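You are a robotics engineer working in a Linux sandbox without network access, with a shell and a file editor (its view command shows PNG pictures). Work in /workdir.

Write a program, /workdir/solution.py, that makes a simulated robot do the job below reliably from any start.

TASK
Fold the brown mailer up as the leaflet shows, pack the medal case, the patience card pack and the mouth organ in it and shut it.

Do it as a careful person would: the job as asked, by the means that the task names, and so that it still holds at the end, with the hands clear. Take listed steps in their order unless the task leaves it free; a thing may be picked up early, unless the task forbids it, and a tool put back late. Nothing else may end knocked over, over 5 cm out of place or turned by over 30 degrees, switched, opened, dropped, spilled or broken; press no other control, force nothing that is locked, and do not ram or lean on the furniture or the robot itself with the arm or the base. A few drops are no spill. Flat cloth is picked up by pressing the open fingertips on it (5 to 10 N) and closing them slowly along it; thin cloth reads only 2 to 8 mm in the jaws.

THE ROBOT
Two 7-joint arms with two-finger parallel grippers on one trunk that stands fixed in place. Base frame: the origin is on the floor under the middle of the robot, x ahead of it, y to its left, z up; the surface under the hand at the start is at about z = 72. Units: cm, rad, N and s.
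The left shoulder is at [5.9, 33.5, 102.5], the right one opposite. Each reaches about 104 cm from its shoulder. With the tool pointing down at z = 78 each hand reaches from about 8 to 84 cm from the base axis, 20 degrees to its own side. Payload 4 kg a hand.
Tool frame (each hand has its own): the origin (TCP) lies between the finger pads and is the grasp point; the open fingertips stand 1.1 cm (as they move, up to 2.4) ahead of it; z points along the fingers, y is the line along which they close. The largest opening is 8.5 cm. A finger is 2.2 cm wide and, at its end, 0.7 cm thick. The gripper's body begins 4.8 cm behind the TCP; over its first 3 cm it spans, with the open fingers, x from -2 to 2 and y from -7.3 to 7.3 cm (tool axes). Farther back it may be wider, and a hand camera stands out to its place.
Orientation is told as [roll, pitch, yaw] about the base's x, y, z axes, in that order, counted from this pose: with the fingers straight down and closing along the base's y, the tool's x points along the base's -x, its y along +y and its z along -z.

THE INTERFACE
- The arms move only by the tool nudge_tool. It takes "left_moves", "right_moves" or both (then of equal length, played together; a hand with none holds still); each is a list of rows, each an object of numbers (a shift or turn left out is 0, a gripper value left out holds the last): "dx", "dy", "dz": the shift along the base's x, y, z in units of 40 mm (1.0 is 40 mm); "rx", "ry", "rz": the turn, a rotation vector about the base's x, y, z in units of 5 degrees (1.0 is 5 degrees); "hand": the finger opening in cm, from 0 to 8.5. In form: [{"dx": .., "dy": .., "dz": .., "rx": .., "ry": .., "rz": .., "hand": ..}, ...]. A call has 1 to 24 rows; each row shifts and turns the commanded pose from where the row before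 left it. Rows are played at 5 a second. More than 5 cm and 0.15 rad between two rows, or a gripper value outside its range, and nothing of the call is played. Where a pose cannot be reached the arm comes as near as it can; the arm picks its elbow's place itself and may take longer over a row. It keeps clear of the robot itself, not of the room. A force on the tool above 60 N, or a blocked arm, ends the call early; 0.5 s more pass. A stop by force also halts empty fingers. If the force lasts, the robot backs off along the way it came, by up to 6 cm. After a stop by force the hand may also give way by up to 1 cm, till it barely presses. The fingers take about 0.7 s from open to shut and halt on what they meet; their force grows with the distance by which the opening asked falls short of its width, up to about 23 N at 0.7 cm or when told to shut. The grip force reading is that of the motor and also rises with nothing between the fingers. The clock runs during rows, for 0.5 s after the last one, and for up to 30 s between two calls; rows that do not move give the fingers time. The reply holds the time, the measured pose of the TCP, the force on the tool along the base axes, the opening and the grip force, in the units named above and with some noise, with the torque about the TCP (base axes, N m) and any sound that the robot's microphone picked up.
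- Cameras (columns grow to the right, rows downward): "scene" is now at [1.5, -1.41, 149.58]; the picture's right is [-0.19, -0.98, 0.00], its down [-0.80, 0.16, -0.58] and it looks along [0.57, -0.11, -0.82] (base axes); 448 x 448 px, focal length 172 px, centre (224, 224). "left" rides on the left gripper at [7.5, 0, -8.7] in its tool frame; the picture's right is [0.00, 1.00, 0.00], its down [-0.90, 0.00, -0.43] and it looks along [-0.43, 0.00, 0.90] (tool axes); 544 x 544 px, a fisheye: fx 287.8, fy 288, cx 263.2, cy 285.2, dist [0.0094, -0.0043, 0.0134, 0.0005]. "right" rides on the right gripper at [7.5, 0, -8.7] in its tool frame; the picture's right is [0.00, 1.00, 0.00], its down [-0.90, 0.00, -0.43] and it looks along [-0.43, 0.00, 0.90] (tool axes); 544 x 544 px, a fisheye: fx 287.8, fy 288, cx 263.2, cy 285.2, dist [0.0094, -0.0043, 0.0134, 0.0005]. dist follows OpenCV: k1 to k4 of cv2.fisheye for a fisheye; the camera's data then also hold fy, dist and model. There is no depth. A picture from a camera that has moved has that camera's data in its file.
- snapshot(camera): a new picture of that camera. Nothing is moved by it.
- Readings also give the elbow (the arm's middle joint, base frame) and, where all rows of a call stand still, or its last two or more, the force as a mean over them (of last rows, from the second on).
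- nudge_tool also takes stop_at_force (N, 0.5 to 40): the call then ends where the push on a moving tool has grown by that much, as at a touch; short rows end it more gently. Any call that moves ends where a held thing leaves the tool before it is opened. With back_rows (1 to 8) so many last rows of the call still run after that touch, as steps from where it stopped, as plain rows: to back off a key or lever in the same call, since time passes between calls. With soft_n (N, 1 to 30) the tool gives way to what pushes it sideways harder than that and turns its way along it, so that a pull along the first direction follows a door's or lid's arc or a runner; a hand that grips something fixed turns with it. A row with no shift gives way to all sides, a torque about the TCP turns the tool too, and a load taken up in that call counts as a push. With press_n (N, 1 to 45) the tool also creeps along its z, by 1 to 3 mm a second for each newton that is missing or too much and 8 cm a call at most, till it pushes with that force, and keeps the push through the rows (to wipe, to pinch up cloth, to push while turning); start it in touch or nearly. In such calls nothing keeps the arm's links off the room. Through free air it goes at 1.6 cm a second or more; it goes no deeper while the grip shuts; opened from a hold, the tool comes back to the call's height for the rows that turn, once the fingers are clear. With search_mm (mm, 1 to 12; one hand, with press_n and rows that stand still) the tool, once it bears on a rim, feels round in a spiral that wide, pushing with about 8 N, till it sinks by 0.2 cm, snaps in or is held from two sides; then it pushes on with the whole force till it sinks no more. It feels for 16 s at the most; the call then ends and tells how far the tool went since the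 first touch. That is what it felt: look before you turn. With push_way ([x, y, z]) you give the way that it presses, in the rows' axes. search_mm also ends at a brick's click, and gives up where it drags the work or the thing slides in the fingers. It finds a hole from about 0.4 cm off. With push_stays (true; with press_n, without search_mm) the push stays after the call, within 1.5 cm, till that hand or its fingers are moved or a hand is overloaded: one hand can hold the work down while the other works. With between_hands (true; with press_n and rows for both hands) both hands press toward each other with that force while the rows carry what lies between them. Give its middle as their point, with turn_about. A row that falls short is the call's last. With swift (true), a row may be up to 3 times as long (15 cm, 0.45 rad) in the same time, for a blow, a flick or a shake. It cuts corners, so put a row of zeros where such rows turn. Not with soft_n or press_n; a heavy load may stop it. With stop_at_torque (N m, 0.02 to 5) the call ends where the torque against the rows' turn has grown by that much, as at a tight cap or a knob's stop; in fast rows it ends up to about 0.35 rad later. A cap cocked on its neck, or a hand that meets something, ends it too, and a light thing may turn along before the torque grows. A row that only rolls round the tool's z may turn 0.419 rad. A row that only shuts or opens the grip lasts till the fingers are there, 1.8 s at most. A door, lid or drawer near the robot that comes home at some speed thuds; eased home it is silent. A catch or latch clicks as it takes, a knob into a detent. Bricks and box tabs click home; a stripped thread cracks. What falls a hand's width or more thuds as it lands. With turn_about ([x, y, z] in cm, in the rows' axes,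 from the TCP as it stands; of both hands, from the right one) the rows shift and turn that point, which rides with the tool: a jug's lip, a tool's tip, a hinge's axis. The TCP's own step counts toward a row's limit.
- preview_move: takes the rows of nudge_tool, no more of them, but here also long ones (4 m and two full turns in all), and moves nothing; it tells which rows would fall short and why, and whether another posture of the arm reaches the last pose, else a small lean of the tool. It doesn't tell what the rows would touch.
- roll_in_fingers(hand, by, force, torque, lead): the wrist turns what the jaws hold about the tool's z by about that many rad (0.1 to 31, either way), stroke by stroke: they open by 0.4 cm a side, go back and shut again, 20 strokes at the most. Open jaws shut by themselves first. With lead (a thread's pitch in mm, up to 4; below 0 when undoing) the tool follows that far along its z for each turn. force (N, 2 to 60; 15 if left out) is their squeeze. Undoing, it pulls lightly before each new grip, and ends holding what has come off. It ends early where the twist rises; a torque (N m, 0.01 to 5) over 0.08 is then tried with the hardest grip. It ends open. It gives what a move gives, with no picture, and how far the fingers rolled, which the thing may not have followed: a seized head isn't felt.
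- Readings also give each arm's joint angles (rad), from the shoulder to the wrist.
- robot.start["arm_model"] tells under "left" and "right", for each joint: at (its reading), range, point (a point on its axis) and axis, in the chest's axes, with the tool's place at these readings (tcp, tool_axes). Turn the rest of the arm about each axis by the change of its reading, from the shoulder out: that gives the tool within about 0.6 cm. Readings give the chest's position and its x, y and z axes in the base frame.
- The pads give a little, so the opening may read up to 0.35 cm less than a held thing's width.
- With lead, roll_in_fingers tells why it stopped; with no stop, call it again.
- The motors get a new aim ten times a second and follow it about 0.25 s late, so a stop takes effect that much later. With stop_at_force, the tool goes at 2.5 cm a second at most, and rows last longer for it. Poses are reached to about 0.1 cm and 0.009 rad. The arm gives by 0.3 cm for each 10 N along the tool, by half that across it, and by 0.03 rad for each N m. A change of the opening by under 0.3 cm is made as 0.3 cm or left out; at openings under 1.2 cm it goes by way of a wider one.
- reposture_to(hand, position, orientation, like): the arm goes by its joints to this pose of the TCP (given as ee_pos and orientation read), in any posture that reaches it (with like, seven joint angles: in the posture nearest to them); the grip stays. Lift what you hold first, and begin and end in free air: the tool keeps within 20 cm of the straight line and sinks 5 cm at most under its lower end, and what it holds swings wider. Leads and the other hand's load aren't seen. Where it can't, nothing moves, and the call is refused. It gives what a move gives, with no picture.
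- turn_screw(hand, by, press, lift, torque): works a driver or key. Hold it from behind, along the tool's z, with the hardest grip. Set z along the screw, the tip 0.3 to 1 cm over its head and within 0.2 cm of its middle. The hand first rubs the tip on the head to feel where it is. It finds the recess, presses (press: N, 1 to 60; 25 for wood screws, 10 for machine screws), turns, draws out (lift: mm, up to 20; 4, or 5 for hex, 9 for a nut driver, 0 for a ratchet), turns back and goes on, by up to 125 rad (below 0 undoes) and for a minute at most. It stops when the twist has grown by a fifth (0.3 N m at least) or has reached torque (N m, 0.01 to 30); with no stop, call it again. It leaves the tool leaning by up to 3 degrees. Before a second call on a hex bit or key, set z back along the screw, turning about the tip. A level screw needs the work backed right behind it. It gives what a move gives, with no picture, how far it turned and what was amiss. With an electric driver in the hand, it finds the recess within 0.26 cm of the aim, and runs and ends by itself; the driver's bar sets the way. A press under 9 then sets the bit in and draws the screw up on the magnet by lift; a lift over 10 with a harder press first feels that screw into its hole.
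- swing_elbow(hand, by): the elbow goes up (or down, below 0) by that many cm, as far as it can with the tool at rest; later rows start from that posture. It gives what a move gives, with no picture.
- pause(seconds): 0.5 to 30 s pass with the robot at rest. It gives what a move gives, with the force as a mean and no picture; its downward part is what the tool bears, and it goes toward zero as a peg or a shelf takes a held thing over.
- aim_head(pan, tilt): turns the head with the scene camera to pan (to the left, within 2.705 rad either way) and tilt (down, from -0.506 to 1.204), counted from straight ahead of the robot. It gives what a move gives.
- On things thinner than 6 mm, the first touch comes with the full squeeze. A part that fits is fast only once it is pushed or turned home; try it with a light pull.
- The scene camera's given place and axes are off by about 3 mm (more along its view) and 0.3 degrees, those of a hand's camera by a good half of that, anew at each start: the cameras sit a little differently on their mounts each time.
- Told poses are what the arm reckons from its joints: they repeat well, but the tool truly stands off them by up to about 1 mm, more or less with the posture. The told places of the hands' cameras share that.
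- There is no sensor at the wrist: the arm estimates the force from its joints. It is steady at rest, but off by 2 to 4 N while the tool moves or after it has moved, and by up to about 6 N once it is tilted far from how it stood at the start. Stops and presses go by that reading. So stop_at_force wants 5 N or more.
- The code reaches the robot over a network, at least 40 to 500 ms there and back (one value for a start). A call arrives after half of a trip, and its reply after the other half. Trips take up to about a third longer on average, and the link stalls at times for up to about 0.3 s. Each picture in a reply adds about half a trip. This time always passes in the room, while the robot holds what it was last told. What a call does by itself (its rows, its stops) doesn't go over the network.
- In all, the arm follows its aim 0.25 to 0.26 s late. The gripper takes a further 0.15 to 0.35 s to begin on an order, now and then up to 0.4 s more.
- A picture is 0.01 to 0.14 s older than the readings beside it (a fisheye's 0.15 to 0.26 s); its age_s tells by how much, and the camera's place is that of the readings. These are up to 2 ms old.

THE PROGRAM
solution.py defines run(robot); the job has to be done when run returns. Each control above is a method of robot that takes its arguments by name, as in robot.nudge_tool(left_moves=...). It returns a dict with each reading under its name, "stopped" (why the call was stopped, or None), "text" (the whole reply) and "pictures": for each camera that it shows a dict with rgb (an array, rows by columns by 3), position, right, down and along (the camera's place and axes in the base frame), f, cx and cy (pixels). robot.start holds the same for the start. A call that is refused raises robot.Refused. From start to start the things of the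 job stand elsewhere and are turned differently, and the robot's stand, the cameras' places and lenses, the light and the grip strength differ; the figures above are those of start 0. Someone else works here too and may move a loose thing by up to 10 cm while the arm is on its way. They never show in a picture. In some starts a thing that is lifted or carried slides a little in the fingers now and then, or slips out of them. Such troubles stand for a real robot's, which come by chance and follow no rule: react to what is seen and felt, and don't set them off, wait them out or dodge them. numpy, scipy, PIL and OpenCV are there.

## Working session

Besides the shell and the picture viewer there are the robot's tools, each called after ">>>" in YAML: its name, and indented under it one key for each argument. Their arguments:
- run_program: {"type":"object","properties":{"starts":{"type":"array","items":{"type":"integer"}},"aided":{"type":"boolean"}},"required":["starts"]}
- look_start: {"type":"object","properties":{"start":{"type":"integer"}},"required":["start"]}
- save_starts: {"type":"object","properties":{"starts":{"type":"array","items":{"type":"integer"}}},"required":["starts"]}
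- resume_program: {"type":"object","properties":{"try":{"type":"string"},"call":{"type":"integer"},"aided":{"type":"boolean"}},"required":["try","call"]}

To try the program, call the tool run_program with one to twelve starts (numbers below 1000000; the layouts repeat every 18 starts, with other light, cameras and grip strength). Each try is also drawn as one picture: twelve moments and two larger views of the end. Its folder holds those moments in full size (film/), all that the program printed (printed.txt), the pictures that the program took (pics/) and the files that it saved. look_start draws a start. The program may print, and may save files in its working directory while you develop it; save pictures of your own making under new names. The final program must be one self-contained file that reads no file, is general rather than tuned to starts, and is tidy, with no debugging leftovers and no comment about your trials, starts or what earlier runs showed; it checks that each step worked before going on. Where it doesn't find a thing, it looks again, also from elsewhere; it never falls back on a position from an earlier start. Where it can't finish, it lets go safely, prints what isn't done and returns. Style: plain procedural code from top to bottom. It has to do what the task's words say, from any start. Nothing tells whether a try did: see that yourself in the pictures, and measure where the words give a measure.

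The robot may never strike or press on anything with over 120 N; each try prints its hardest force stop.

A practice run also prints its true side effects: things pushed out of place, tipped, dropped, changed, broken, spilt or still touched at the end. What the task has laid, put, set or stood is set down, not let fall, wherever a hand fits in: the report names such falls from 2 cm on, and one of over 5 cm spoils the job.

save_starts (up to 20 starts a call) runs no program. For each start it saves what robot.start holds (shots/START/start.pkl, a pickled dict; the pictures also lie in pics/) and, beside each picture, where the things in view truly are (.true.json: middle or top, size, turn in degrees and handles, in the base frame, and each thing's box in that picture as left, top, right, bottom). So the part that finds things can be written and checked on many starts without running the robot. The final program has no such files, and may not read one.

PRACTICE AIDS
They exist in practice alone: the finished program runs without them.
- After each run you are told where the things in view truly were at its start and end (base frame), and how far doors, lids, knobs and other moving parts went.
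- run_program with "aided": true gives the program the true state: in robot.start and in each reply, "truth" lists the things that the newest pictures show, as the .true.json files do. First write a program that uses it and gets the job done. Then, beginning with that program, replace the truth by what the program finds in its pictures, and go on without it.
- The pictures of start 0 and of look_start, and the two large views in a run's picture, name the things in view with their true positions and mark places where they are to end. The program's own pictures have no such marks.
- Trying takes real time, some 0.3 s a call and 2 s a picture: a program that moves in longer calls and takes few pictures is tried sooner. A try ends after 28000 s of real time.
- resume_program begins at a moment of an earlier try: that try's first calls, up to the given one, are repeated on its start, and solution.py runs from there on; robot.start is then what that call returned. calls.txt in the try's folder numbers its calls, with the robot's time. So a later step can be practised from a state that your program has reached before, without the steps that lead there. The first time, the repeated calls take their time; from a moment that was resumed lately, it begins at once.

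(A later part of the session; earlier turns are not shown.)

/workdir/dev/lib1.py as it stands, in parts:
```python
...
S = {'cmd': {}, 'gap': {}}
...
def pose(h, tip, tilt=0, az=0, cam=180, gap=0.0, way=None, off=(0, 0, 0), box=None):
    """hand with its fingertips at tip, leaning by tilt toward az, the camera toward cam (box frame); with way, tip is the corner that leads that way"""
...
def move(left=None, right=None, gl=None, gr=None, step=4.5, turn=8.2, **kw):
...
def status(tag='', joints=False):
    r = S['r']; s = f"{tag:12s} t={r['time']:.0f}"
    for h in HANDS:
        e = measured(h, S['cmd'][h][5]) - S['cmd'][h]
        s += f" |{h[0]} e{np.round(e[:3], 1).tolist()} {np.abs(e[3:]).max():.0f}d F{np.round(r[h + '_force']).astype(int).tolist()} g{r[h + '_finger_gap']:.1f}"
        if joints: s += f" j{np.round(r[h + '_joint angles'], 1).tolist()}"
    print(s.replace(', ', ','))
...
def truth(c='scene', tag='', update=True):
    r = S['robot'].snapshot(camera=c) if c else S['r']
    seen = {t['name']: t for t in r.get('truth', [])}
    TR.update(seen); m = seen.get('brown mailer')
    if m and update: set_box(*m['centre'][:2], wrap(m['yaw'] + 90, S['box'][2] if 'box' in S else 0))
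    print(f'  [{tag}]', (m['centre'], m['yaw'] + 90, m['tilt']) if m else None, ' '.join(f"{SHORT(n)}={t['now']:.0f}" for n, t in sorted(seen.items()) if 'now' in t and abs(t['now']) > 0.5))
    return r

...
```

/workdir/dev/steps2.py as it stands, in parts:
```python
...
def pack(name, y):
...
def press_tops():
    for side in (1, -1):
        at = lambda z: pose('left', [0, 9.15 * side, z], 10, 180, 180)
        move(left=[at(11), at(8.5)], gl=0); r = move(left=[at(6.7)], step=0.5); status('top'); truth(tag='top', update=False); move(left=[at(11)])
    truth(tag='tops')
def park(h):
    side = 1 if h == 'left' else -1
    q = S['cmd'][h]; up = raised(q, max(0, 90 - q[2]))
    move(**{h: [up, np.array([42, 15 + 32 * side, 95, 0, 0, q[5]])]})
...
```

```bash
cd /workdir; cat dev/steps2.py; cat /tmp/t2.py; cat dev/dry.py
```

```text
SIZE = {'medal case': (9.0, 5.0, 1.7), 'patience card pack': (6.8, 4.7, 1.7), 'mouth organ': (10.0, 2.7, 1.9)}
def holding(name, foot, yaw, lean, roll, high):
    """right hand on a thing whose underside has its middle at foot; the hand leans along the thing by lean, and the thing rolls with it"""
    turn = rz(yaw) @ Rot.from_euler('x', roll, degrees=True).as_matrix()
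    R = turn @ Rot.from_euler('y', -lean, degrees=True).as_matrix() @ rz(180) @ R0
    tip = foot + turn @ [0.5 * np.tan(np.radians(lean)), 0, high + 1.1 * np.sin(np.radians(lean))]
    return as_pose(tip - tip_len(SIZE[name][1]) * R[:, 2], R, SPIN_MID['right'])
def pack(name, y):
    length, width, height = SIZE[name]
    t = TR[name]; foot = np.r_[t['centre'][:2], t['foot_top_z'][0]]
    high = 0.25 if y else 0.5
    most = np.degrees(np.arcsin(0.7 / width))
    options = [(yaw, lean, roll) for yaw in (t['yaw'], t['yaw'] + 180) for lean in (24,) for roll in (0, -most / 2, most / 2, -most, most)]
    def cost(o):
        q = holding(name, foot, *o, high)
        return 20 * max(0, reach('right', q) - 69) + o[1] + 3 * abs(o[2]) + abs(q[5] - 200) / 20
    yaw, lean, roll = min(options, key=cost); print(name, yaw, lean, roll)
    grasp = holding(name, foot + [0, 0, width / 2 * abs(np.sin(np.radians(roll)))], yaw, lean, roll, high)
    over = lambda q, z: raised(q, z - q[2])
    check(False); move(right=[over(S['cmd']['right'], max(87, S['cmd']['right'][2])), over(grasp, 87), raised(grasp, 3)], gr=width + 2.4); move(right=[grasp], step=1.5); move(gr=0); status('grasp'); check(True)
    tip = 24 * np.sign(y)
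    place = holding(name, world([0.3, y, 0.35 + width / 2 * abs(np.sin(np.radians(tip)))]), S['box'][2], lean, tip, high)
    out = rz(S['box'][2]) @ unit([0, -np.tan(np.radians(tip)), 1])
    entry = place + np.r_[out * 9, 0, 0, 0]
    g = width if hasattr(S['robot'], 'g') else None
    move(right=[over(grasp, 86), over(entry, max(86, entry[2])), entry], gr=g); status('entry'); truth('right', update=False)
    move(right=[place], step=1.2); status('placed')
    move(gr=width + 0.8); move(right=[entry]); truth('right', 'packed'); show_items()
def show_items():
    for n in SIZE:
        if n in TR: print('   ', n, np.round(rz(S['box'][2]).T @ (np.array(TR[n]['centre']) - world([0, 0, 0])), 1), round(wrap(TR[n]['yaw'] - S['box'][2])), TR[n]['tilt'])
def press_tops():
    for side in (1, -1):
        at = lambda z: pose('left', [0, 9.15 * side, z], 10, 180, 180)
        move(left=[at(11), at(8.5)], gl=0); r = move(left=[at(6.7)], step=0.5); status('top'); truth(tag='top', update=False); move(left=[at(11)])
    truth(tag='tops')
def park(h):
    side = 1 if h == 'left' else -1
    q = S['cmd'][h]; up = raised(q, max(0, 90 - q[2]))
    move(**{h: [up, np.array([42, 15 + 32 * side, 95, 0, 0, q[5]])]})
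def on_lid(s, y, back=85):
    return np.array([5.9, y, 0.15]) + (7.3 + s) * swing(X, Z, back)[0]
def hold_lid():
    q = pose('left', on_lid(7.6, 7.4, 86), 48, 90, 90)
    move(left=[back_off(q, 12), q], gl=5); mark(None, back=86); move(gl=0); status('lid held')
def flap():
    up, inward = swing(X, Z, 86)
    def at(a):
        return push('right', on_lid(11.45, -3, 86), up, inward, 4.8, a, 6.55, tilt=np.interp(a, [0, 120], [35, 45]), az=np.interp(a, [0, 120], [235, 205]), cam=np.interp(a, [0, 120], [10, 20]))
    move(right=[raised(S['cmd']['right'], 102 - S['cmd']['right'][2]), raised(at(-15), 3.5), at(-15)], gr=0); mark('flap')
    move(right=[at(a) for a in np.linspace(-15, 122, 13)[1:]]); status('flap'); truth(tag='flap', update=False); wait(3)
    move(right=[at(90), at(55), back_off(at(55), 4)]); mark(None); truth(tag='flap', update=False)
def wing(h, side, back, top):
    up, inward = swing(X, Z, back)
    def at(a):
        skew = 10 if side > 0 else -22
        return push(h, on_lid(4.6, 8.7 * side, back), side * Y, inward, 4.9, a, 6.3, tilt=68, az=90 * side + skew, cam=skew)
    name = 'wing' + ('L' if side > 0 else 'R')
    start = back_off(at(-28), 6)
    move(**{h: [start + np.r_[rz(S['box'][2]) @ [-10, 2 * side, 4], 0, 0, 0], start, at(-28)], 'g' + h[0]: 0}); mark(name)
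    move(**{h: [at(a) for a in np.linspace(-28, top, 15)[1:]]}); status(name); truth(tag=name, update=False); wait(4)
    move(**{h: [at(125), at(95), back_off(at(80), 7)]}); mark(None); truth(tag=name, update=False)
def hold_front_right():
    q = pose('right', [-5.9, -3, 4.3], 15, 270, 270)
    move(right=[back_off(q, 9) + np.r_[rz(S['box'][2]) @ [-3, -4, 0], 0, 0, 0], back_off(q, 6), q], gr=4); move(gr=0); status('front held')
def backstop():
    at = lambda x, z: pose('left', [x, 3, z], 45, 45, 20, 6.0, way=-X)
    move(left=[at(9, 4) + np.r_[rz(S['box'][2]) @ [3, 16, 8], 0, 0, 0], at(9, 4), at(6.3, 3.5)], gl=6); status('backstop')
def on_flap(lid, flap):
    along, _ = swing(X, Z, 180 - lid); hang, inward = swing(X, Z, 180 - lid + flap)
    tilt = np.interp(flap - lid, [-30, 85], [20, 52])
    across, _ = swing(X, Z, tilt)
    corner = 0.7 * np.clip(8 * across @ inward, -1, 1)
    point = np.array([6.1, 0, 7.45]) + 11.45 * along + (3.9 - corner) * hang - 0.15 * inward
    return pose('right', point - corner * across, tilt, 180, 270)
def tuck():
    start = on_flap(95, 58)
    move(right=[back_off(S['cmd']['right'], 5), raised(start, 3) + np.r_[rz(S['box'][2]) @ [-6, 0, 0], 0, 0, 0], raised(start, 2), start], gr=0); check(False)
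    for part in ([(88, 68), (81, 70), (75, 72), (68, 74), (62, 77)], [(58, 83), (54, 90), (51, 97), (48, 103), (45, 109), (43, 113)], [(40, 115), (37, 116), (34, 116), (31, 115), (27, 113)]):
        move(right=[on_flap(*k) for k in part], step=1.0); status('tuck'); truth('right', tag=str(part[-1]), update=False); truth(update=False)
    def on_top(lid):
        along, down = swing(X, Z, 180 - lid)
        return pose('right', np.array([6.0, 0, 7.45]) + 9.0 * along - 0.15 * down, 10, 180, 270, way=down)
    q = back_off(S['cmd']['right'], 2.5)
    move(right=[q, raised(q, 7), on_top(42)]); truth(tag='let go', update=False)
    move(right=[on_top(a) for a in range(35, -4, -3)], step=1.0); status('pressed'); truth(tag='pressed', update=False); wait(4)
    move(right=[on_top(20), raised(on_top(20), 8)]); truth(tag='shut', update=False)
def shut():
    hold_lid(); flap(); wing('right', -1, 86, 160)
    move(gl=5); move(left=[back_off(S['cmd']['left'], 12)])
    hold_front_right(); wing('left', 1, 82, 165)
    move(gr=4); backstop(); tuck()
    move(left=[back_off(S['cmd']['left'], 8)]); wait(3); truth(tag='end'); truth('right', tag='end'); truth('left', tag='end')
import sys; sys.path.insert(0,'/workdir/dev')
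from dry import *
G,F=load('dev/lib1.py','dev/steps1.py','dev/steps2.py')
F.mark(None,front=90,back=84,**{k+s:90 for k in ('frontear','backear','outer','top','inner') for s in 'LR'})
exec('''
set_box(49,20.1,10)
for n,c,y in (('medal case',[68.6,-22.4,74],-147),('patience card pack',[63.1,-14.3,74],-161),('mouth organ',[59,-5.7,74.1],-145)): TR[n]=dict(centre=c,yaw=y,foot_top_z=[73.2,0],tilt=0)
press_tops(); park('left')
pack('medal case',5.25); pack('patience card pack',-5.3); pack('mouth organ',0)
shut()
''',G)
cv2.imwrite('/workdir/pics/dry.png',np.vstack(F.pics))
import sys; sys.path.insert(0, '/workdir/dev')
import numpy as np, pickle, builtins, model, cv2
from scipy.spatial.transform import Rotation as Rot
R0 = np.diag([-1.0, 1.0, -1.0])
def subtree(n): return [n] + [k for c, v in model.PAN.items() if v[0] == n for k in subtree(c)]
class Fake:
    """kinematic stand-in: integrates rows, reports clearances, reach and time"""
    def __init__(s, G, start=13, lim=0.6):
        s.G = G; s.start = pickle.load(open(f'/workdir/shots/{start}/start.pkl', 'rb')); s.t = 0; s.lim = lim
        s.p = {h: np.array(s.start[h + '_ee_pos']) for h in ('left', 'right')}; s.R = {h: R0.copy() for h in s.p}; s.g = {h: 8.5 for h in s.p}
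        s.ang = {}; s.rest = {}; s.active = None; s.n = 0; s.pics = []; s.on = True; s.check = True
    def mark(s, name=None, **ang):
        if s.active: s.ang[s.active] = s.rest.get(s.active, 0)
        s.active = name; s.ang.update(ang); s.rest.update(ang)
    def reply(s):
        r = dict(s.start); r['time'] = s.t
        for h in s.p: r[h + '_ee_pos'] = list(s.p[h]); r[h + '_orientation'] = list(Rot.from_matrix(s.R[h] @ R0).as_euler('xyz')); r[h + '_finger_gap'] = s.g[h]
        r['text'] = 'time:'; return r
    def snapshot(s, camera): s.t += 0.2; return {}
    def pause(s, seconds): s.t += seconds + 0.2; s.pics.append(model.draw(s.clouds(), s.ang)); return s.reply()
    def clouds(s):
        x, y, yaw = s.G['S']['box']; B = Rot.from_euler('z', yaw, degrees=True).as_matrix()
        return [model.cloud(B.T @ (s.p[h] - [x, y, 72]), B.T @ s.R[h], s.g[h]) for h in s.p]
    def nudge_tool(s, left_moves=None, right_moves=None, **kw):
        mv = {h: m for h, m in (('left', left_moves), ('right', right_moves)) if m}; n = len(next(iter(mv.values()))); s.n += 1
        worst = {}; reach = {h: [] for h in mv}; lead = set()
        def note(k, d, i):
            if d < worst.get(k, (9,))[0]: worst[k] = (round(float(d), 2), i)
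        for i in range(n):
            for h, m in mv.items():
                w = m[i]; d = np.array([w['dx'], w['dy'], w['dz']]) * 4; v = np.radians([w['rx'], w['ry'], w['rz']]) * 5
                assert np.linalg.norm(d) <= 5 and np.linalg.norm(v) <= 0.15, (d, v)
                s.p[h] = s.p[h] + d; s.R[h] = Rot.from_rotvec(v).as_matrix() @ s.R[h]
                if 'hand' in w: s.g[h] += np.clip(w['hand'] - s.g[h], -2.4, 2.4) if i < n - 1 else w['hand'] - s.g[h]
                reach[h].append(np.linalg.norm(s.p[h] - 30.95 * s.R[h][:, 2] - [5.9, 33.5 if h == 'left' else -33.5, 102.5]))
            if not s.check: continue
            C = s.clouds(); skip = []
            if s.active:
                par, H, u, _ = model.PAN[s.active]; Rp, tp = model.frames(s.ang)[par]; best = s.rest.get(s.active, 0); u = np.array(u, float)
                for (P, lab), h in zip(C, s.p):
                    if h not in mv: continue
                    Q = (P - tp) @ Rp - [H[0], H[1], .15]; a = Q[:, :2] @ u; r = np.hypot(a, Q[:, 2]); th = np.degrees(np.arctan2(Q[:, 2], a) + np.arcsin(np.minimum(.15 / r, 1)))
                    flat = Q[:, :2] - np.outer(a - r, u) + H
                    ins = np.any([model.poly_dist(flat, model.PAN[k][3]) == 0 for k in subtree(s.active)], 0) & (th < 175)
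                    if ins.any() and th[ins].max() > best: best = th[ins].max(); lead.add(lab[ins][th[ins].argmax()])
                s.ang[s.active] = best; s.rest[s.active] = max(s.rest.get(s.active, 0), 0.66 * (min(best, 140) - 15)); skip = subtree(s.active); note('angle', -best, i)
            for (P, lab), h in zip(C, s.p):
                for (pn, part), d in model.clearances(P, lab, s.ang, s.lim).items():
                    if part in ('pad', 'finger') and (pn in skip and h in mv or s.ang.get(pn, 0) == 0 and pn in ('base', 'outerL', 'outerR')): continue
                    note(f'{h[0]}:{pn}/{part}', d, i)
                x, y, yaw = s.G['S']['box']; W = P @ Rot.from_euler('z', yaw, degrees=True).as_matrix().T + [x, y, 0]
                m = (W[:, 0] > 39) & (W[:, 2] < 0.8) & ~np.isin(lab, ('pad', 'finger')) | (W[:, 0] > 38.5) & (W[:, 0] < 41) & (W[:, 2] < 0.3)
                if m.any(): note(f'{h[0]}:table/{lab[m][W[m, 2].argmin()]}', W[m, 2].min(), i)
            if np.linalg.norm(s.p['left'] - s.p['right']) < 45:
                d, a, b = model.hands_gap(*C)
                if d < 2.0: note(f'hands {a}/{b}', d, i)
        s.t += n * 0.2 + 0.75
        if s.on: builtins.print(f'{s.n:3d} t={s.t:.0f} n={n}', ' '.join(f'{h[0]}:{min(v):.0f}-{max(v):.0f}' + ('!' if max(v) > 71 or min(v) < 27 else '') for h, v in reach.items()), ' '.join(f'{k}={v[0]}@{v[1]}' for k, v in worst.items()), ','.join(lead))
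        return s.reply()
def load(*files):
    G = {}; exec(''.join(open('/workdir/' + f).read() for f in files), G)
    F = Fake(G); G['mark'] = F.mark; G['check'] = lambda on: setattr(F, 'check', on)
    G['print'] = lambda *a: None; G['truth'] = lambda *a, **k: None
    G['begin'](F); return G, F
```

```bash
cd /workdir; ./mk <<'E'
S['gap']={'left':4,'right':4}
truth(); truth('left',update=False); press_tops(); park('left'); truth()
pack('medal case',5.25); pack('patience card pack',-5.3); pack('mouth organ',0)
truth()
E
ls runs | tail -3; tail -3 runs/032_start13/calls.txt
```

```text
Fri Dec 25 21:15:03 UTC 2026
030_start13
031_start13
032_start13
110 209.0 s nudge_tool
111 210.0 s nudge_tool
112 210.2 s snapshot
```

>>> resume_program:
  try: "032_start13"
  call: 112
  aided: true

```text
start 13: the program ran to its end; ended at 271 s after 41 calls; force stops 0; side effects: medal case was let fall 4 cm into its place; patience card pack was let fall 2 cm into its place; mouth organ was let fall 3 cm into its place; picture: runs/033_start13/film.png
truly, at the start (base frame, cm): brown mailer middle [62.0, 27.9, 72.1], turned -90.0 degrees; medal case middle [68.6, -22.4, 74.0], turned -147.0 degrees; brown mailer inside top [62.4, 27.9, 72.3], turned -90.0 degrees; patience card pack middle [63.1, -14.3, 74.0], turned -161.0 degrees; mouth organ middle [59.0, -5.7, 74.1], turned -145.0 degrees; yellow job board middle [63.6, -14.0, 72.6], turned -151.0 degrees; brown mailer front wall middle [52.5, 27.9, 72.1], turned to 0.0 degrees (shut 90.0, open 0.0); brown mailer right front ear middle [52.6, 15.8, 72.1], turned to -0.0 degrees (shut 90.0, open 0.0); brown mailer right outer wall middle [62.0, 14.4, 72.1], turned to -0.0 degrees (shut 90.0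, open 0.0); brown mailer right wall top middle [62.0, 10.4, 72.1], turned to 0.0 degrees (shut 90.0, open 0.0); brown mailer left front ear middle [52.7, 40.0, 72.1], turned to -0.0 degrees (shut 90.0, open 0.0); brown mailer right inner wall middle [62.0, 6.5, 72.1], turned to 0.0 degrees (shut 90.0, open 0.0); brown mailer back wall middle [71.6, 27.9, 72.1], turned to -0.0 degrees (shut 90.0, open 0.0); brown mailer left outer wall middle [62.1, 41.4, 72.1], turned to -0.0 degrees (shut 90.0, open 0.0); brown mailer right back ear middle [71.4, 15.7, 72.1], turned to 0.0 degrees (shut 90.0, open 0.0); brown mailer left wall top middle [62.1, 45.4, 72.1], turned to 0.0 degrees (shut 90.0, open 0.0)
truly, at the end (base frame, cm): brown mailer middle [49.0, 19.4, 72.1], turned -79.0 degrees; medal case middle [68.5, -22.2, 74.0], turned -148.0 degrees; brown mailer inside top [49.4, 19.5, 72.3], turned -79.0 degrees; patience card pack middle [63.2, -14.3, 74.0], turned -160.0 degrees; mouth organ middle [59.2, -5.9, 74.1], turned -144.0 degrees; brown mailer lid middle [55.4, 20.6, 85.2], turned to 0.4 degrees (shut 90.0, open 0.0); brown mailer front wall middle [43.2, 18.3, 75.8], turned to 90.1 degrees (shut 90.0, open 0.0); brown mailer right wall top middle [50.8, 10.0, 79.5], turned to 82.4 degrees (shut 90.0, open 0.0); brown mailer left wall top middle [47.2, 28.7, 79.6], turned to 69.3 degrees (shut 90.0, open 0.0); brown mailer back wall middle [55.0, 20.6, 75.8], turned to 87.2 degrees (shut 90.0, open 0.0); brown mailer tuck flap middle [55.7, 20.7, 94.2], turned to 1.2 degrees (shut 90.0, open 0.0); brown mailer left inner wall middle [47.3, 28.3, 76.1], turned to 109.2 degrees (shut 90.0, open 0.0); brown mailer right inner wall middle [50.8, 10.4, 75.9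], turned to 97.0 degrees (shut 90.0, open 0.0); brown mailer right outer wall middle [50.9, 9.7, 75.8], turned to 89.7 degrees (shut 90.0, open 0.0); brown mailer left outer wall middle [47.1, 29.0, 75.8], turned to 89.9 degrees (shut 90.0, open 0.0); brown mailer right lid wing middle [57.6, 9.4, 85.2], turned to 0.1 degrees (shut 90.0, open 0.0)
truly, parts that move: brown mailer front wall turns from 90 (shut) to 0 (open) degrees: 0 at the start, 0 to 90.1 on the way, 90.1 at the end; brown mailer right front ear turns from 90 (shut) to 0 (open) degrees: -0 at the start, -0 to 89.5 on the way, 89.5 at the end; brown mailer right outer wall turns from 90 (shut) to 0 (open) degrees: -0 at the start, -0 to 89.7 on the way, 89.7 at the end; brown mailer right wall top turns from 90 (shut) to 0 (open) degrees: 0 at the start, 0 to 82.4 on the way, 82.4 at the end; brown mailer left front ear turns from 90 (shut) to 0 (open) degrees: -0 at the start, -0 to 90 on the way, 89.6 at the end; brown mailer right inner wall turns from 90 (shut) to 0 (open) degrees: 0 at the start, 0 to 101.1 on the way, 97 at the end; brown mailer back wall turns from 90 (shut) to 0 (open) degrees: -0 at the start, -0 to 87.2 on the way, 87.2 at the end; brown mailer left outer wall turns from 90 (shut) to 0 (open) degrees: -0 at the start, -0 to 90.3 on the way, 89.9 at the end
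```

```bash
cd /workdir; ./lg | sed 's/ j\[[^]]*\]//g'
```

```text
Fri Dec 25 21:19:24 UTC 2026
runs/033_start13 153 270.6 s snapshot
  [] ([49.0, 20.1, 72.1], 10.0, 0) BW=83 FW=90 LFE=90 LWT=69 RBE=90 RFE=90 RIW=100 ROW=90 RWT=80
  [] ([49.0, 20.1, 72.1], 10.0, 0) BW=83 FW=90 LFE=90 LIW=109 LWT=69 RBE=90 RFE=90 RIW=100 ROW=90 RWT=80 TF=1
top          t=215 |l e[0.1,-0.1,1.1] 0d F[-5,2,30] g0.0 |r e[-0.1,-0.0,0.0] 0d F[0,0,-4] g4.0
  [top] ([49.0, 20.0, 72.1], 10.0, 0) BW=83 FW=90 LBE=90 LFE=90 LIW=109 LOW=90 LWT=69 RFE=90 RIW=100 RWT=80 TF=1
NOTE ['heard: click, click']
top          t=220 |l e[0.1,-0.1,0.4] 1d F[-1,1,13] g0.0 |r e[-0.0,-0.0,0.0] 0d F[0,0,-5] g4.0
  [top] ([49.0, 19.4, 72.3], 11.0, 1) BW=84 FW=90 LFE=90 LIW=109 LWT=69 RBE=90 RFE=90 RIW=97 ROW=90 RWT=82 TF=1
  [tops] ([49.0, 19.4, 72.1], 11.0, 0) BW=87 FW=90 LIW=109 LOW=90 LWT=69 RBE=90 RFE=90 RIW=97 ROW=90 RWT=82 TF=1
  [] ([49.0, 19.4, 72.1], 11.0, 0) LBE=90 LFE=90 LIW=109 LOW=90 LWT=69 RFE=90 RIW=97 ROW=90 RWT=82 TF=1
medal case 33.0 24 0
grasp        t=233 |l e[0.1,0.0,-0.1] 0d F[-1,-1,2] g0.0 |r e[-0.2,-0.1,0.0] 0d F[-3,2,-4] g5.0
entry        t=237 |l e[0.1,-0.0,-0.1] 0d F[-1,-2,3] g0.0 |r e[-0.2,-0.0,0.1] 0d F[-2,3,-2] g5.0
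  [] ([49.0, 19.4, 72.1], 11.0, 0) BW=87 FW=90 LBE=90 LFE=90 LIW=109 LOW=90 LWT=69 RIW=97 ROW=90 RWT=82 TF=1
placed       t=239 |l e[0.1,-0.0,-0.1] 0d F[0,-2,3] g0.0 |r e[-0.2,-0.0,-0.0] 0d F[-1,3,-3] g5.0
  [packed] ([49.0, 19.4, 72.1], 11.0, 0) BW=87 FW=90 LBE=90 LFE=90 LIW=109 LOW=90 LWT=69 RIW=97 ROW=90 RWT=82 TF=1
    medal case [ 11.3 -44.8   2. ] -158 0
    patience card pack [  7.4 -35.8   2. ] -172 0
    mouth organ [  5.  -26.5   2.1] -156 0
patience card pack 19.0 24 0
grasp        t=248 |l e[0.1,-0.0,-0.1] 0d F[0,-3,3] g0.0 |r e[-0.1,-0.1,0.1] 0d F[-1,2,-4] g4.7
entry        t=251 |l e[0.1,0.0,-0.1] 0d F[0,-1,3] g0.0 |r e[-0.1,-0.1,0.0] 0d F[1,0,-3] g4.7
  [] ([49.0, 19.4, 72.1], 11.0, 0) BW=87 FW=90 LIW=109 LWT=69 RBE=90 RIW=97 ROW=90 RWT=82 TF=1
placed       t=253 |l e[0.1,-0.0,-0.1] 0d F[0,-1,2] g0.0 |r e[-0.1,-0.1,-0.1] 0d F[-1,0,-4] g4.7
  [packed] ([49.0, 19.4, 72.1], 11.0, 0) BW=87 FW=90 LIW=109 LWT=69 RBE=90 RIW=97 ROW=90 RWT=82 TF=1
    medal case [ 11.2 -44.6   2. ] -159 0
    patience card pack [  7.5 -35.8   2. ] -171 0
    mouth organ [  5.  -26.5   2.1] -156 0
mouth organ 35.0 24 0
grasp        t=261 |l e[0.1,0.0,-0.1] 0d F[1,-3,4] g0.0 |r e[-0.0,-0.1,-0.0] 0d F[-2,1,-4] g2.7
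entry        t=265 |l e[0.1,-0.0,-0.0] 0d F[-1,-2,3] g0.0 |r e[0.1,-0.1,0.0] 0d F[0,-1,-3] g2.6
  [] ([49.0, 19.4, 72.1], 11.0, 0) BW=87 FW=90 LFE=90 LIW=109 LOW=90 LWT=69 RIW=97 ROW=90 RWT=82 TF=1
placed       t=267 |l e[0.1,-0.0,-0.0] 0d F[-1,-2,3] g0.0 |r e[0.0,-0.1,-0.0] 0d F[-1,2,-4] g2.6
  [packed] ([49.0, 19.4, 72.1], 11.0, 0) BW=87 FW=90 LIW=109 LOW=90 LWT=69 RIW=97 ROW=90 RWT=82 TF=1
    medal case [ 11.2 -44.6   2. ] -159 0
    patience card pack [  7.5 -35.8   2. ] -171 0
    mouth organ [  5.2 -26.8   2.1] -155 0
  [] ([49.0, 19.4, 72.1], 11.0, 0) BW=87 FW=90 LIW=109 LOW=90 LWT=69 RIW=97 ROW=90 RWT=82 TF=1
```

View /workdir/runs/033_start13/film.png

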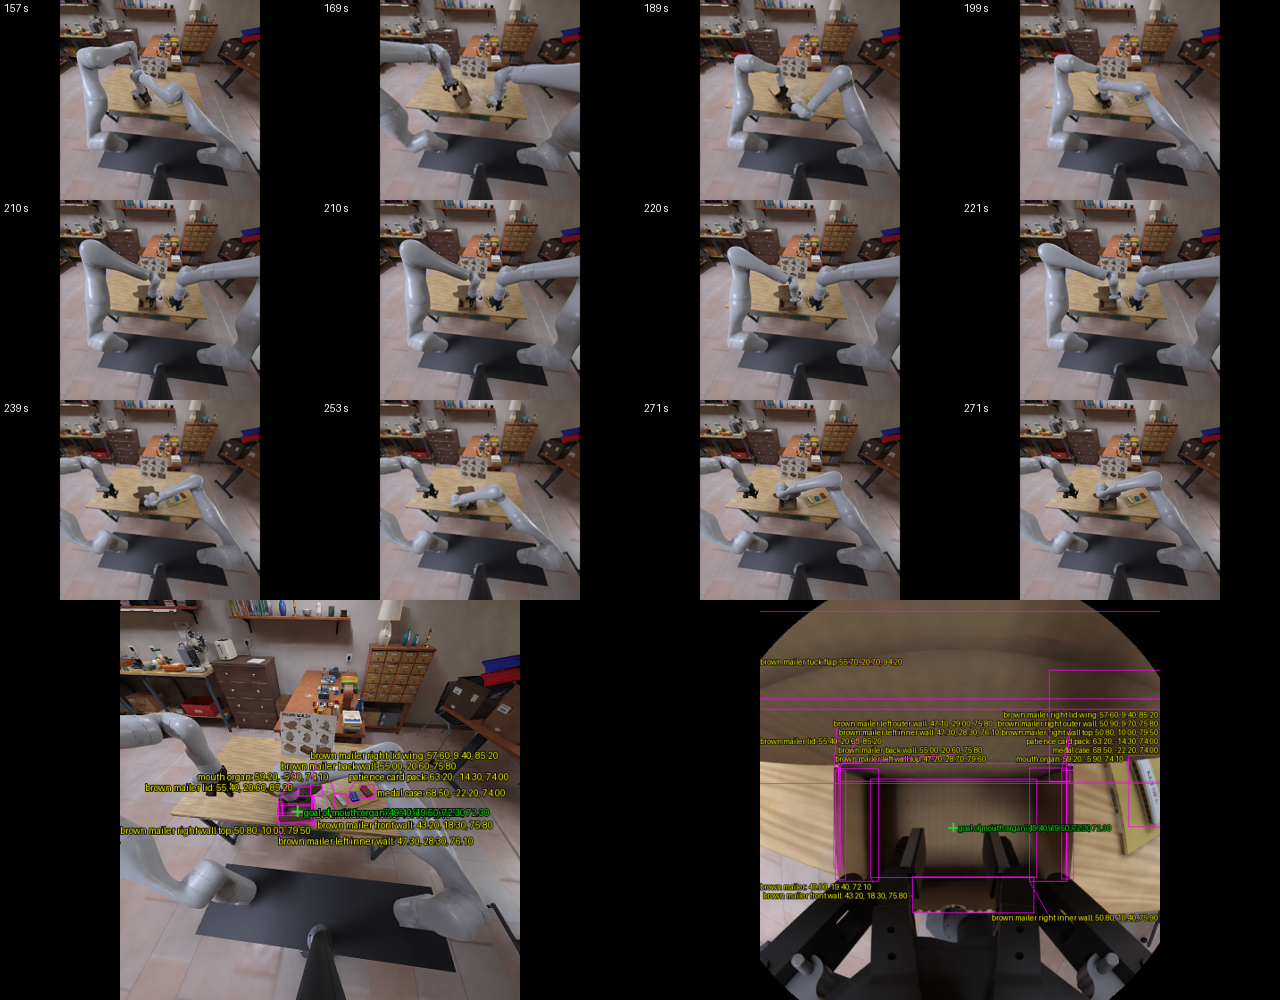

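```bash
cd /workdir; ls runs/033_start13 runs/033_start13/pics | tail -40; cat dev/sheet.py; sed -n '112,160p' runs/033_start13/calls.txt | tr '\n' ';'
```

```text
runs/033_start13:
calls.txt
film
film.png
log.txt
pics
printed.txt
solution.py

runs/033_start13/pics:
145_scene.json
145_scene.png
146_scene.json
146_scene.png
147_left.json
147_left.png
150_scene.json
150_scene.png
154_scene.json
154_scene.png
156_scene.json
156_scene.png
158_scene.json
158_scene.png
163_right.json
163_right.png
168_right.json
168_right.png
173_right.json
173_right.png
178_right.json
178_right.png
183_right.json
183_right.png
188_right.json
188_right.png
189_scene.json
189_scene.png
import sys,cv2,numpy as np,glob
d=sorted(glob.glob('/workdir/runs/'+sys.argv[1]+'*'))[-1]
ims=[]
for n in sys.argv[2:]:
    f=glob.glob(f'{d}/pics/{int(n):03d}_*.png')[0]; im=cv2.imread(f); im=cv2.resize(im,(544,544)); cv2.putText(im,f.split('/')[-1][:-4],(5,20),0,0.6,(0,255,255),2); ims.append(im)
w=2 if len(ims) in (2,4) else min(3,len(ims))
while len(ims)%w: ims.append(ims[0]*0)
cv2.imwrite('/workdir/pics/s.png',np.vstack([np.hstack(ims[i:i+w]) for i in range(0,len(ims),w)]))
112 210.2 s snapshot;113 210.4 s snapshot;114 210.6 s snapshot;115 213.7 s nudge_tool;116 215.2 s nudge_tool;117 215.3 s snapshot;118 216.2 s nudge_tool;119 218.8 s nudge_tool;120 220.2 s nudge_tool;121 220.4 s snapshot;122 221.3 s nudge_tool;123 221.4 s snapshot;124 225.1 s nudge_tool;125 225.2 s snapshot;126 229.9 s nudge_tool;127 230.9 s nudge_tool;128 232.8 s nudge_tool;129 236.6 s nudge_tool;130 236.8 s snapshot;131 239.1 s nudge_tool;132 240.3 s nudge_tool;133 241.6 s nudge_tool;134 241.7 s snapshot;135 244.8 s nudge_tool;136 246.0 s nudge_tool;137 247.7 s nudge_tool;138 251.0 s nudge_tool;139 251.1 s snapshot;140 253.4 s nudge_tool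;141 254.7 s nudge_tool;142 255.9 s nudge_tool;143 256.0 s snapshot;144 258.8 s nudge_tool;145 259.8 s nudge_tool;146 261.2 s nudge_tool;147 264.8 s nudge_tool;148 265.0 s snapshot;149 267.3 s nudge_tool;150 268.5 s nudge_tool;151 270.3 s nudge_tool;152 270.4 s snapshot;153 270.6 s snapshot;
```

```bash
cd /workdir; python3 dev/sheet.py 033 147 163 168 188
```

```text
(no output)
```

View /workdir/pics/s.png

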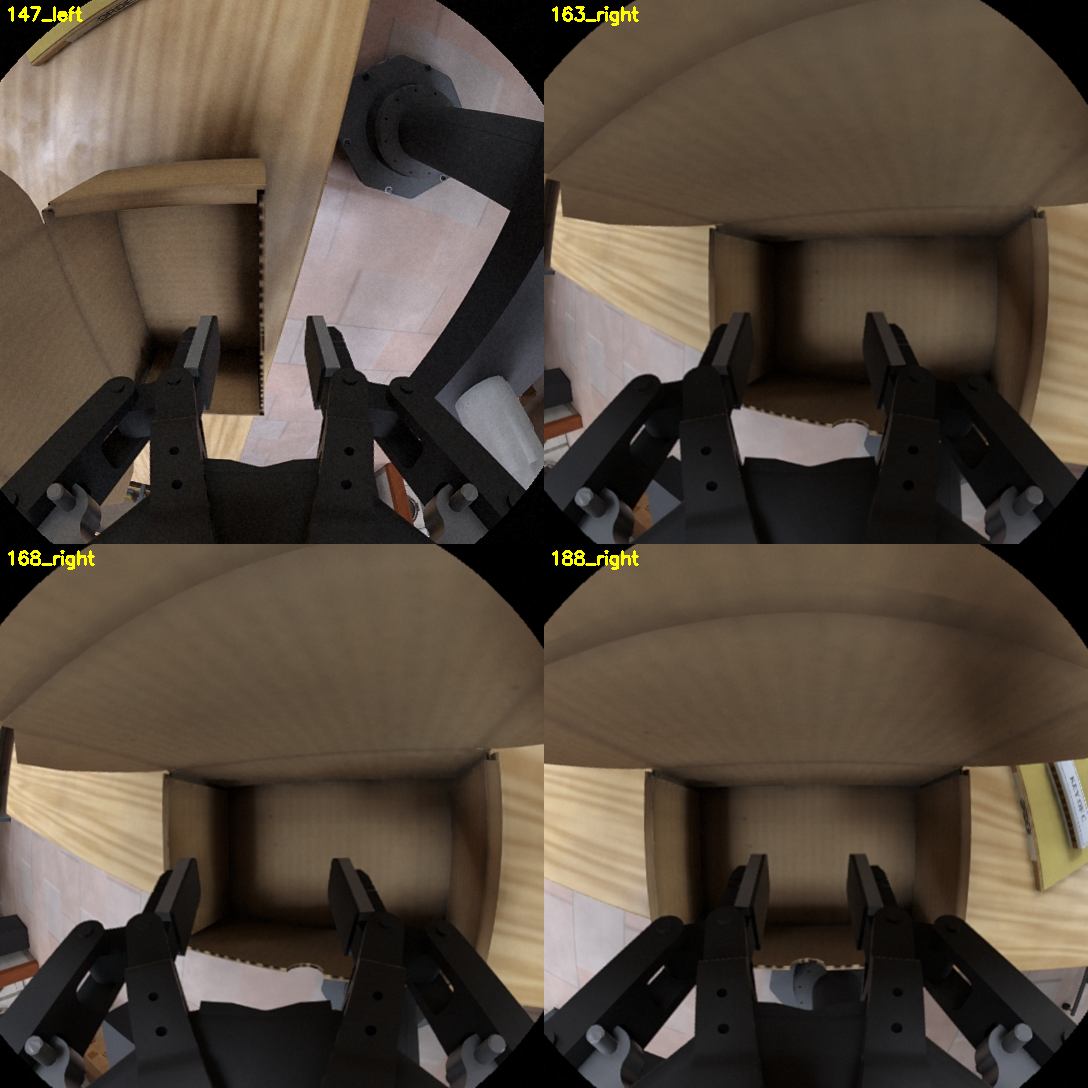

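```bash
cd /workdir; python3 - <<'E'
s=open('dev/steps2.py').read()
s=s.replace("    g = width if hasattr(S['robot'], 'g') else None\n","    g = S.get('fake') and width\n")
s=s.replace("def park(h):","""def lock(h, side):
    at = lambda z: pose(h, [0, 9.2 * side, z], 0, 0, 180, 1.0)
    move(**{h: [at(10), at(1.3)], 'g' + h[0]: 4.0}); move(**{'g' + h[0]: 0}); status('squeezed'); truth(tag='sq', update=False)
    for z in (0.8, 0.3, -0.2):
        move(**{h: [at(z)]}, step=0.25); status(f'down {z}'); truth(tag='down', update=False)
    move(**{h: [at(1.0)], 'g' + h[0]: 4.0}); move(**{h: [at(10)]}); truth(tag='locked')
def park(h):""")
open('dev/steps2.py','w').write(s)
E
./mk <<'E'
S['gap']={'left':4,'right':4}
truth(); lock('left',1); lock('left',-1); park('left'); truth()
pack('medal case',5.25); pack('patience card pack',-5.3); pack('mouth organ',0)
truth()
E
```

```text
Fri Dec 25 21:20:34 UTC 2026
```

>>> resume_program:
  try: "032_start13"
  call: 112
  aided: true

```text
start 13: the program ran to its end; ended at 268 s after 42 calls; force stops 0; side effects: order cards is still touched; picture: runs/034_start13/film.png
truly, at the start (base frame, cm): brown mailer middle [62.0, 27.9, 72.1], turned -90.0 degrees; medal case middle [68.6, -22.4, 74.0], turned -147.0 degrees; brown mailer inside top [62.4, 27.9, 72.3], turned -90.0 degrees; patience card pack middle [63.1, -14.3, 74.0], turned -161.0 degrees; mouth organ middle [59.0, -5.7, 74.1], turned -145.0 degrees; yellow job board middle [63.6, -14.0, 72.6], turned -151.0 degrees; brown mailer front wall middle [52.5, 27.9, 72.1], turned to 0.0 degrees (shut 90.0, open 0.0); brown mailer right front ear middle [52.6, 15.8, 72.1], turned to -0.0 degrees (shut 90.0, open 0.0); brown mailer right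 outer wall middle [62.0, 14.4, 72.1], turned to -0.0 degrees (shut 90.0, open 0.0); brown mailer right wall top middle [62.0, 10.4, 72.1], turned to 0.0 degrees (shut 90.0, open 0.0); brown mailer left front ear middle [52.7, 40.0, 72.1], turned to -0.0 degrees (shut 90.0, open 0.0); brown mailer right inner wall middle [62.0, 6.5, 72.1], turned to 0.0 degrees (shut 90.0, open 0.0); brown mailer back wall middle [71.6, 27.9, 72.1], turned to -0.0 degrees (shut 90.0, open 0.0); brown mailer left outer wall middle [62.1, 41.4, 72.1], turned to -0.0 degrees (shut 90.0, open 0.0); brown mailer right back ear middle [71.4, 15.7, 72.1], turned to 0.0 degrees (shut 90.0, open 0.0); brown mailer left wall top middle [62.1, 45.4, 72.1], turned to 0.0 degrees (shut 90.0, open 0.0)
truly, at the end (base frame, cm): brown mailer middle [42.7, 38.4, 72.1], turned -70.0 degrees; medal case middle [48.5, 24.6, 72.8], turned -156.0 degrees; brown mailer inside top [43.1, 38.6, 72.3], turned -70.0 degrees; patience card pack middle [46.1, 30.2, 83.7], turned -160.0 degrees; mouth organ middle [59.0, -5.7, 74.1], turned -145.0 degrees; brown mailer right wall top middle [45.9, 29.5, 79.5], turned to 83.7 degrees (shut 90.0, open 0.0); brown mailer right lid wing middle [52.1, 29.6, 85.2], turned to -0.5 degrees (shut 90.0, open 0.0); brown mailer tuck flap middle [48.1, 40.3, 94.2], turned to 1.3 degrees (shut 90.0, open 0.0); brown mailer right inner wall middle [45.8, 29.8, 75.9], turned to 95.7 degrees (shut 90.0, open 0.0); brown mailer lid middle [48.2, 40.4, 85.2], turned to -0.1 degrees (shut 90.0, open 0.0); brown mailer right outer wall middle [46.0, 29.1, 75.8], turned to 89.7 degrees (shut 90.0, open 0.0); brown mailer right back ear middle [49.0, 30.6, 75.6], turned to 89.5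 degrees (shut 90.0, open 0.0); brown mailer left lid wing middle [44.3, 51.1, 85.2], turned to 0.2 degrees (shut 90.0, open 0.0); brown mailer front wall middle [37.2, 36.4, 75.8], turned to 90.1 degrees (shut 90.0, open 0.0); brown mailer back wall middle [48.2, 40.4, 75.8], turned to 90.4 degrees (shut 90.0, open 0.0); brown mailer left wall top middle [39.5, 47.4, 79.5], turned to 78.8 degrees (shut 90.0, open 0.0)
truly, parts that move: brown mailer front wall turns from 90 (shut) to 0 (open) degrees: 0 at the start, 0 to 90.1 on the way, 90.1 at the end; brown mailer right front ear turns from 90 (shut) to 0 (open) degrees: -0 at the start, -0 to -0 on the way, -0 at the end; brown mailer right outer wall turns from 90 (shut) to 0 (open) degrees: -0 at the start, -0 to 90.3 on the way, 89.7 at the end; brown mailer right wall top turns from 90 (shut) to 0 (open) degrees: 0 at the start, 0 to 83.7 on the way, 83.7 at the end; brown mailer left front ear turns from 90 (shut) to 0 (open) degrees: -0 at the start, -0 to 89.6 on the way, 89.5 at the end; brown mailer right inner wall turns from 90 (shut) to 0 (open) degrees: 0 at the start, 0 to 100.2 on the way, 95.7 at the end; brown mailer back wall turns from 90 (shut) to 0 (open) degrees: -0 at the start, -0 to 90.4 on the way, 90.4 at the end; brown mailer left outer wall turns from 90 (shut) to 0 (open) degrees: -0 at the start, -0 to -0 on the way, -0 at the end
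```

```bash
cd /workdir; ./lg | sed 's/ j\[[^]]*\]//g'
```

```text
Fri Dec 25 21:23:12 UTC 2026
runs/034_start13 154 267.7 s nudge_tool
  [] ([49.0, 20.1, 72.1], 10.0, 0) BW=83 FW=90 LFE=90 LWT=69 RBE=90 RIW=100 ROW=90 RWT=80 TF=1
squeezed     t=216 |l e[0.0,0.0,0.0] 0d F[-2,0,3] g0.9 |r e[0.0,0.0,0.0] 0d F[1,0,-4] g4.0
  [sq] ([49.0, 19.8, 72.1], 10.0, 0) BW=83 FW=90 LBE=90 LFE=90 LIW=110 LWT=70 RBE=90 RIW=100 ROW=90
down 0.8     t=217 |l e[0.0,-0.0,0.5] 0d F[-4,0,15] g0.9 |r e[-0.0,-0.0,0.0] 0d F[1,0,-4] g4.0
  [down] ([49.0, 19.8, 72.1], 10.0, 0) BW=83 FW=90 LBE=90 LFE=90 LIW=110 LWT=70 RBE=90 RIW=100 ROW=90
down 0.3     t=218 |l e[0.0,-0.0,1.0] 0d F[-6,2,26] g0.9 |r e[-0.0,-0.0,0.0] 0d F[1,0,-4] g4.0
  [down] ([49.0, 19.8, 72.1], 10.0, 0) BW=83 FW=90 LBE=90 LFE=90 LIW=110 LWT=70 RBE=90 RIW=100 ROW=90
down -0.2    t=219 |l e[0.1,-0.0,1.2] 0d F[-7,1,29] g0.9 |r e[-0.1,-0.0,0.0] 0d F[1,0,-4] g4.0
  [down] ([49.0, 19.8, 72.2], 10.0, 0) BW=83 FW=90 LBE=90 LFE=90 LIW=101 LWT=79 RBE=90 RIW=100 ROW=90
NOTE ['heard: click, click']
  [locked] ([49.0, 19.8, 72.1], 10.0, 0) BW=87 FW=90 LBE=90 LFE=90 LIW=100 LWT=79 RIW=100 RWT=80 TF=1
NOTE ['heard: click, click']
squeezed     t=226 |l e[0.0,0.0,0.0] 0d F[-1,-3,3] g0.9 |r e[-0.0,0.0,0.0] 0d F[1,0,-3] g4.0
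  [sq] ([49.0, 20.2, 72.2], 10.0, 0) BW=89 FW=90 LBE=90 LFE=90 LIW=100 RBE=90 RIW=100 ROW=90 RWT=80
down 0.8     t=227 |l e[0.1,0.0,0.5] 0d F[-3,-2,12] g0.9 |r e[-0.0,0.0,0.0] 0d F[1,1,-3] g4.0
  [down] ([49.0, 20.2, 72.1], 10.0, 0) BW=89 FW=90 LBE=90 LFE=90 LIW=100 RBE=90 RIW=100 ROW=90 RWT=80
down 0.3     t=228 |l e[0.1,-0.0,1.0] 0d F[-6,0,22] g0.9 |r e[-0.0,0.0,0.0] 0d F[1,0,-3] g4.0
  [down] ([49.0, 20.2, 72.2], 10.0, 0) BW=89 FW=90 LBE=90 LFE=90 LIW=100 RBE=90 RIW=100 ROW=90 RWT=80
down -0.2    t=229 |l e[0.1,-0.0,1.4] 0d F[-6,1,28] g0.9 |r e[-0.1,0.0,0.0] 0d F[1,1,-3] g4.0
  [down] ([49.0, 20.2, 72.2], 10.0, 0) BW=89 FW=90 LBE=90 LFE=90 LIW=100 RBE=90 RIW=100 ROW=90 RWT=81
  [locked] ([49.0, 20.1, 72.1], 10.0, 0) BW=89 FW=90 LIW=100 LWT=79 RBE=90 RIW=98 ROW=90 RWT=81 TF=1
  [] ([49.0, 20.1, 72.1], 10.0, 0) LBE=90 LFE=90 LIW=100 LWT=79 RIW=98 ROW=90 RWT=81 TF=1
medal case 33.0 24 0
grasp        t=243 |l e[0.0,0.0,0.1] 0d F[0,-3,3] g4.0 |r e[-0.1,-0.1,0.0] 0d F[0,3,-4] g5.0
entry        t=247 |l e[0.0,0.0,0.1] 0d F[1,0,2] g4.0 |r e[-0.1,0.0,0.1] 0d F[-3,2,-5] g5.0
  [] ([42.1, 32.3, 72.1], 30.0, 0) BW=89 FW=90 LBE=90 LIW=100 LWT=79 RBE=90 RLW=1 ROW=90 RWT=81 TF=1
STOPPED stopped in row 8 (right hand): the held thing left the tool; the commanded pose is now the
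STOPPED stopped in row 2 (right hand): the held thing left the tool; the commanded pose is now the
placed       t=253 |l e[-0.0,0.1,0.2] 1d F[0,1,3] g4.0 |r e[0.1,0.1,0.5] 0d F[-1,2,-2] g0.0
  [packed] ([42.7, 38.4, 72.1], 20.0, 0) FW=90 LBE=90 LFE=90 LIW=100 LWT=79 RBE=90 ROW=90 RWT=84 TF=1
    medal case [  0.7 -15.    0.8] -176 0
    patience card pack [  1.1 -56.5   2. ] 179 0
    mouth organ [  0.2 -47.    2.1] -165 0
patience card pack 19.0 24 0
grasp        t=263 |l e[-0.0,0.1,0.2] 1d F[0,0,3] g4.0 |r e[-0.1,0.1,-0.0] 0d F[-2,3,-3] g4.7
NOTE ['right hand out of reach, approached as far as the arm can: row 15 (row 15: joint 4 at its end (1 is at the shoulder); short by 3.2 cm and 0.017 rad)']
short        t=268 |l e[-0.0,0.2,0.2] 1d F[0,0,2] g4.0 |r e[2.5,-7.0,1.9] 3d F[0,1,-4] g4.7

  File "solution.py", line 264, in pack
    move(right=[over(grasp, 86), over(entry, max(86, entry[2])), entry], gr=g); status('entry'); truth('right', update=False)
    ~~~~^^^^^^^^^^^^^^^^^^^^^^^^^^^^^^^^^^^^^^^^^^^^^^^^^^^^^^^^^^^^^^^^^^^^^^
  File "solution.py", line 69, in move
    if 'out of reach' in r['text']: status('short', True); raise RuntimeError('out of reach')
                                                           ^^^^^^^^^^^^^^^^^^^^^^^^^^^^^^^^^^
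RuntimeError: out of reach
```

```bash
cd /workdir; grep -n "heard" runs/*/log.txt runs/*/printed.txt | cut -c1-150; for r in 029 030 031 032; do echo == $r; cat runs/${r}*/log.txt | sed 's/ j\[[^]]*\]//g' | grep -A4 -B3 squeezed | cut -c1-170 | head -30; done
```

```text
runs/033_start13/log.txt:5:NOTE ['heard: click, click']
runs/034_start13/log.txt:10:NOTE ['heard: click, click']
runs/034_start13/log.txt:12:NOTE ['heard: click, click']
== 029
== 030
roll         t=149 |l e[-0.0,-0.0,-0.0] 0d F[0,-4,4] g0.3 |r e[-0.1,0.0,0.0] 0d F[0,2,0] g6.1
  [roll] ([54.4, 28.6, 72.2], -47.0, 0) BW=87 FW=86 L=2 RBE=90 RFE=90 RIW=60 ROW=90 RWT=99 TF=1
  [centred] ([54.4, 28.7, 72.2], -47.0, 0) BW=87 FW=86 L=2 RBE=89 RFE=89 RIW=55 ROW=89 RWT=98 TF=1
squeezed     t=152 |l e[-0.2,-0.2,0.1] 1d F[-2,-4,5] g0.3 |r e[0.0,0.1,0.2] 1d F[1,2,1] g2.4
  [squeezed] ([54.1, 28.3, 72.3], -47.0, 1) BW=87 FW=86 L=2 RBE=90 RFE=89 RIW=74 ROW=89 RWT=91 TF=1
  [side] ([54.2, 28.7, 72.3], -47.0, 1) BW=87 FW=86 L=2 RBE=84 RFE=86 RIW=37 ROW=50 RWT=54 TF=1
  [] ([54.2, 28.7, 72.1], -47.0, 0) BW=73 FW=86 LBE=83 LFE=85 L=1 RBE=81 RIW=37 RWT=54 TF=1
pinched      t=170 |l e[-0.0,0.0,-0.1] 0d F[0,-1,1] g0.3 |r e[-0.1,0.1,-0.1] 0d F[-1,0,-4] g4.0
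  [] ([54.6, 28.2, 72.2], 135.0, 0) BW=68 FW=89 LBE=83 LFE=84 RBE=81 RFE=86 RIW=37 ROW=48 RWT=54
--
roll         t=191 |l e[-0.2,-0.2,-0.1] 0d F[-2,-5,3] g0.3 |r e[0.6,0.5,1.2] 1d F[6,7,8] g6.3
  [roll] ([54.4, 27.9, 72.1], 135.0, 0) BW=67 FW=90 LBE=89 LFE=90 LIW=102 LOW=89 LWT=35 RFE=86 RIW=37 ROW=48
  [centred] ([54.4, 27.9, 72.1], 136.0, 0) BW=67 FW=90 LBE=89 LFE=90 LIW=105 LOW=89 LWT=32 RFE=86 RIW=37 ROW=48 RWT=54
squeezed     t=194 |l e[-0.4,-0.4,-0.1] 0d F[-4,-7,0] g0.3 |r e[0.7,0.6,1.2] 1d F[6,7,8] g4.5
  [squeezed] ([54.2, 27.6, 72.1], 136.0, 0) BW=67 FW=90 LBE=89 LFE=90 LIW=109 LOW=89 LWT=30 RFE=86 RIW=37 ROW=48 RWT=54
NOTE ["right hand out of reach, approached as far as the arm can: row 1 (row 1: the arm can't take that pose from this posture; short by 0.0 cm and 0.052 rad)"]
short        t=197 |l e[-0.1,-0.0,-0.1] 0d F[-2,-4,4] g0.3 |r e[1.0,1.0,1.4] 3d F[0,4,-4] g4.5
()
    ~~~~~~~^^
== 031
== 032
roll         t=194 |l e[-0.1,-0.0,0.1] 0d F[-3,-2,2] g0.3 |r e[-0.0,-0.1,0.1] 0d F[0,2,-2] g6.1
  [roll] ([54.5, 27.1, 72.1], 136.0, 0) FW=90 LBE=90 LFE=90 LIW=72 LOW=90 LWT=87 RBE=90 RIW=100 ROW=90 RWT=80
  [centred] ([54.5, 27.1, 72.2], 136.0, 0) BW=84 FW=90 LBE=89 LFE=90 LIW=73 LOW=89 LWT=88 RBE=90 RIW=100 ROW=90 RWT=80
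squeezed     t=198 |l e[0.0,0.1,0.1] 0d F[2,0,2] g0.3 |r e[-0.1,-0.1,0.3] 0d F[-1,0,0] g0.9
  [squeezed] ([54.6, 27.2, 72.2], 135.0, 0) BW=83 FW=90 LBE=90 LFE=90 LIW=110 LOW=90 LWT=70 RBE=90 RIW=100 RWT=80
  [side] ([54.6, 27.1, 72.2], 135.0, 0) FW=90 LBE=90 LFE=90 LIW=110 LOW=90 LWT=69 L=1 RBE=90 RIW=100 RWT=80
  [] ([49.0, 20.1, 72.1], 10.0, 0) BW=83 FW=90 LFE=90 LIW=109 LWT=69 RBE=90 RIW=100 RWT=80 TF=1
```

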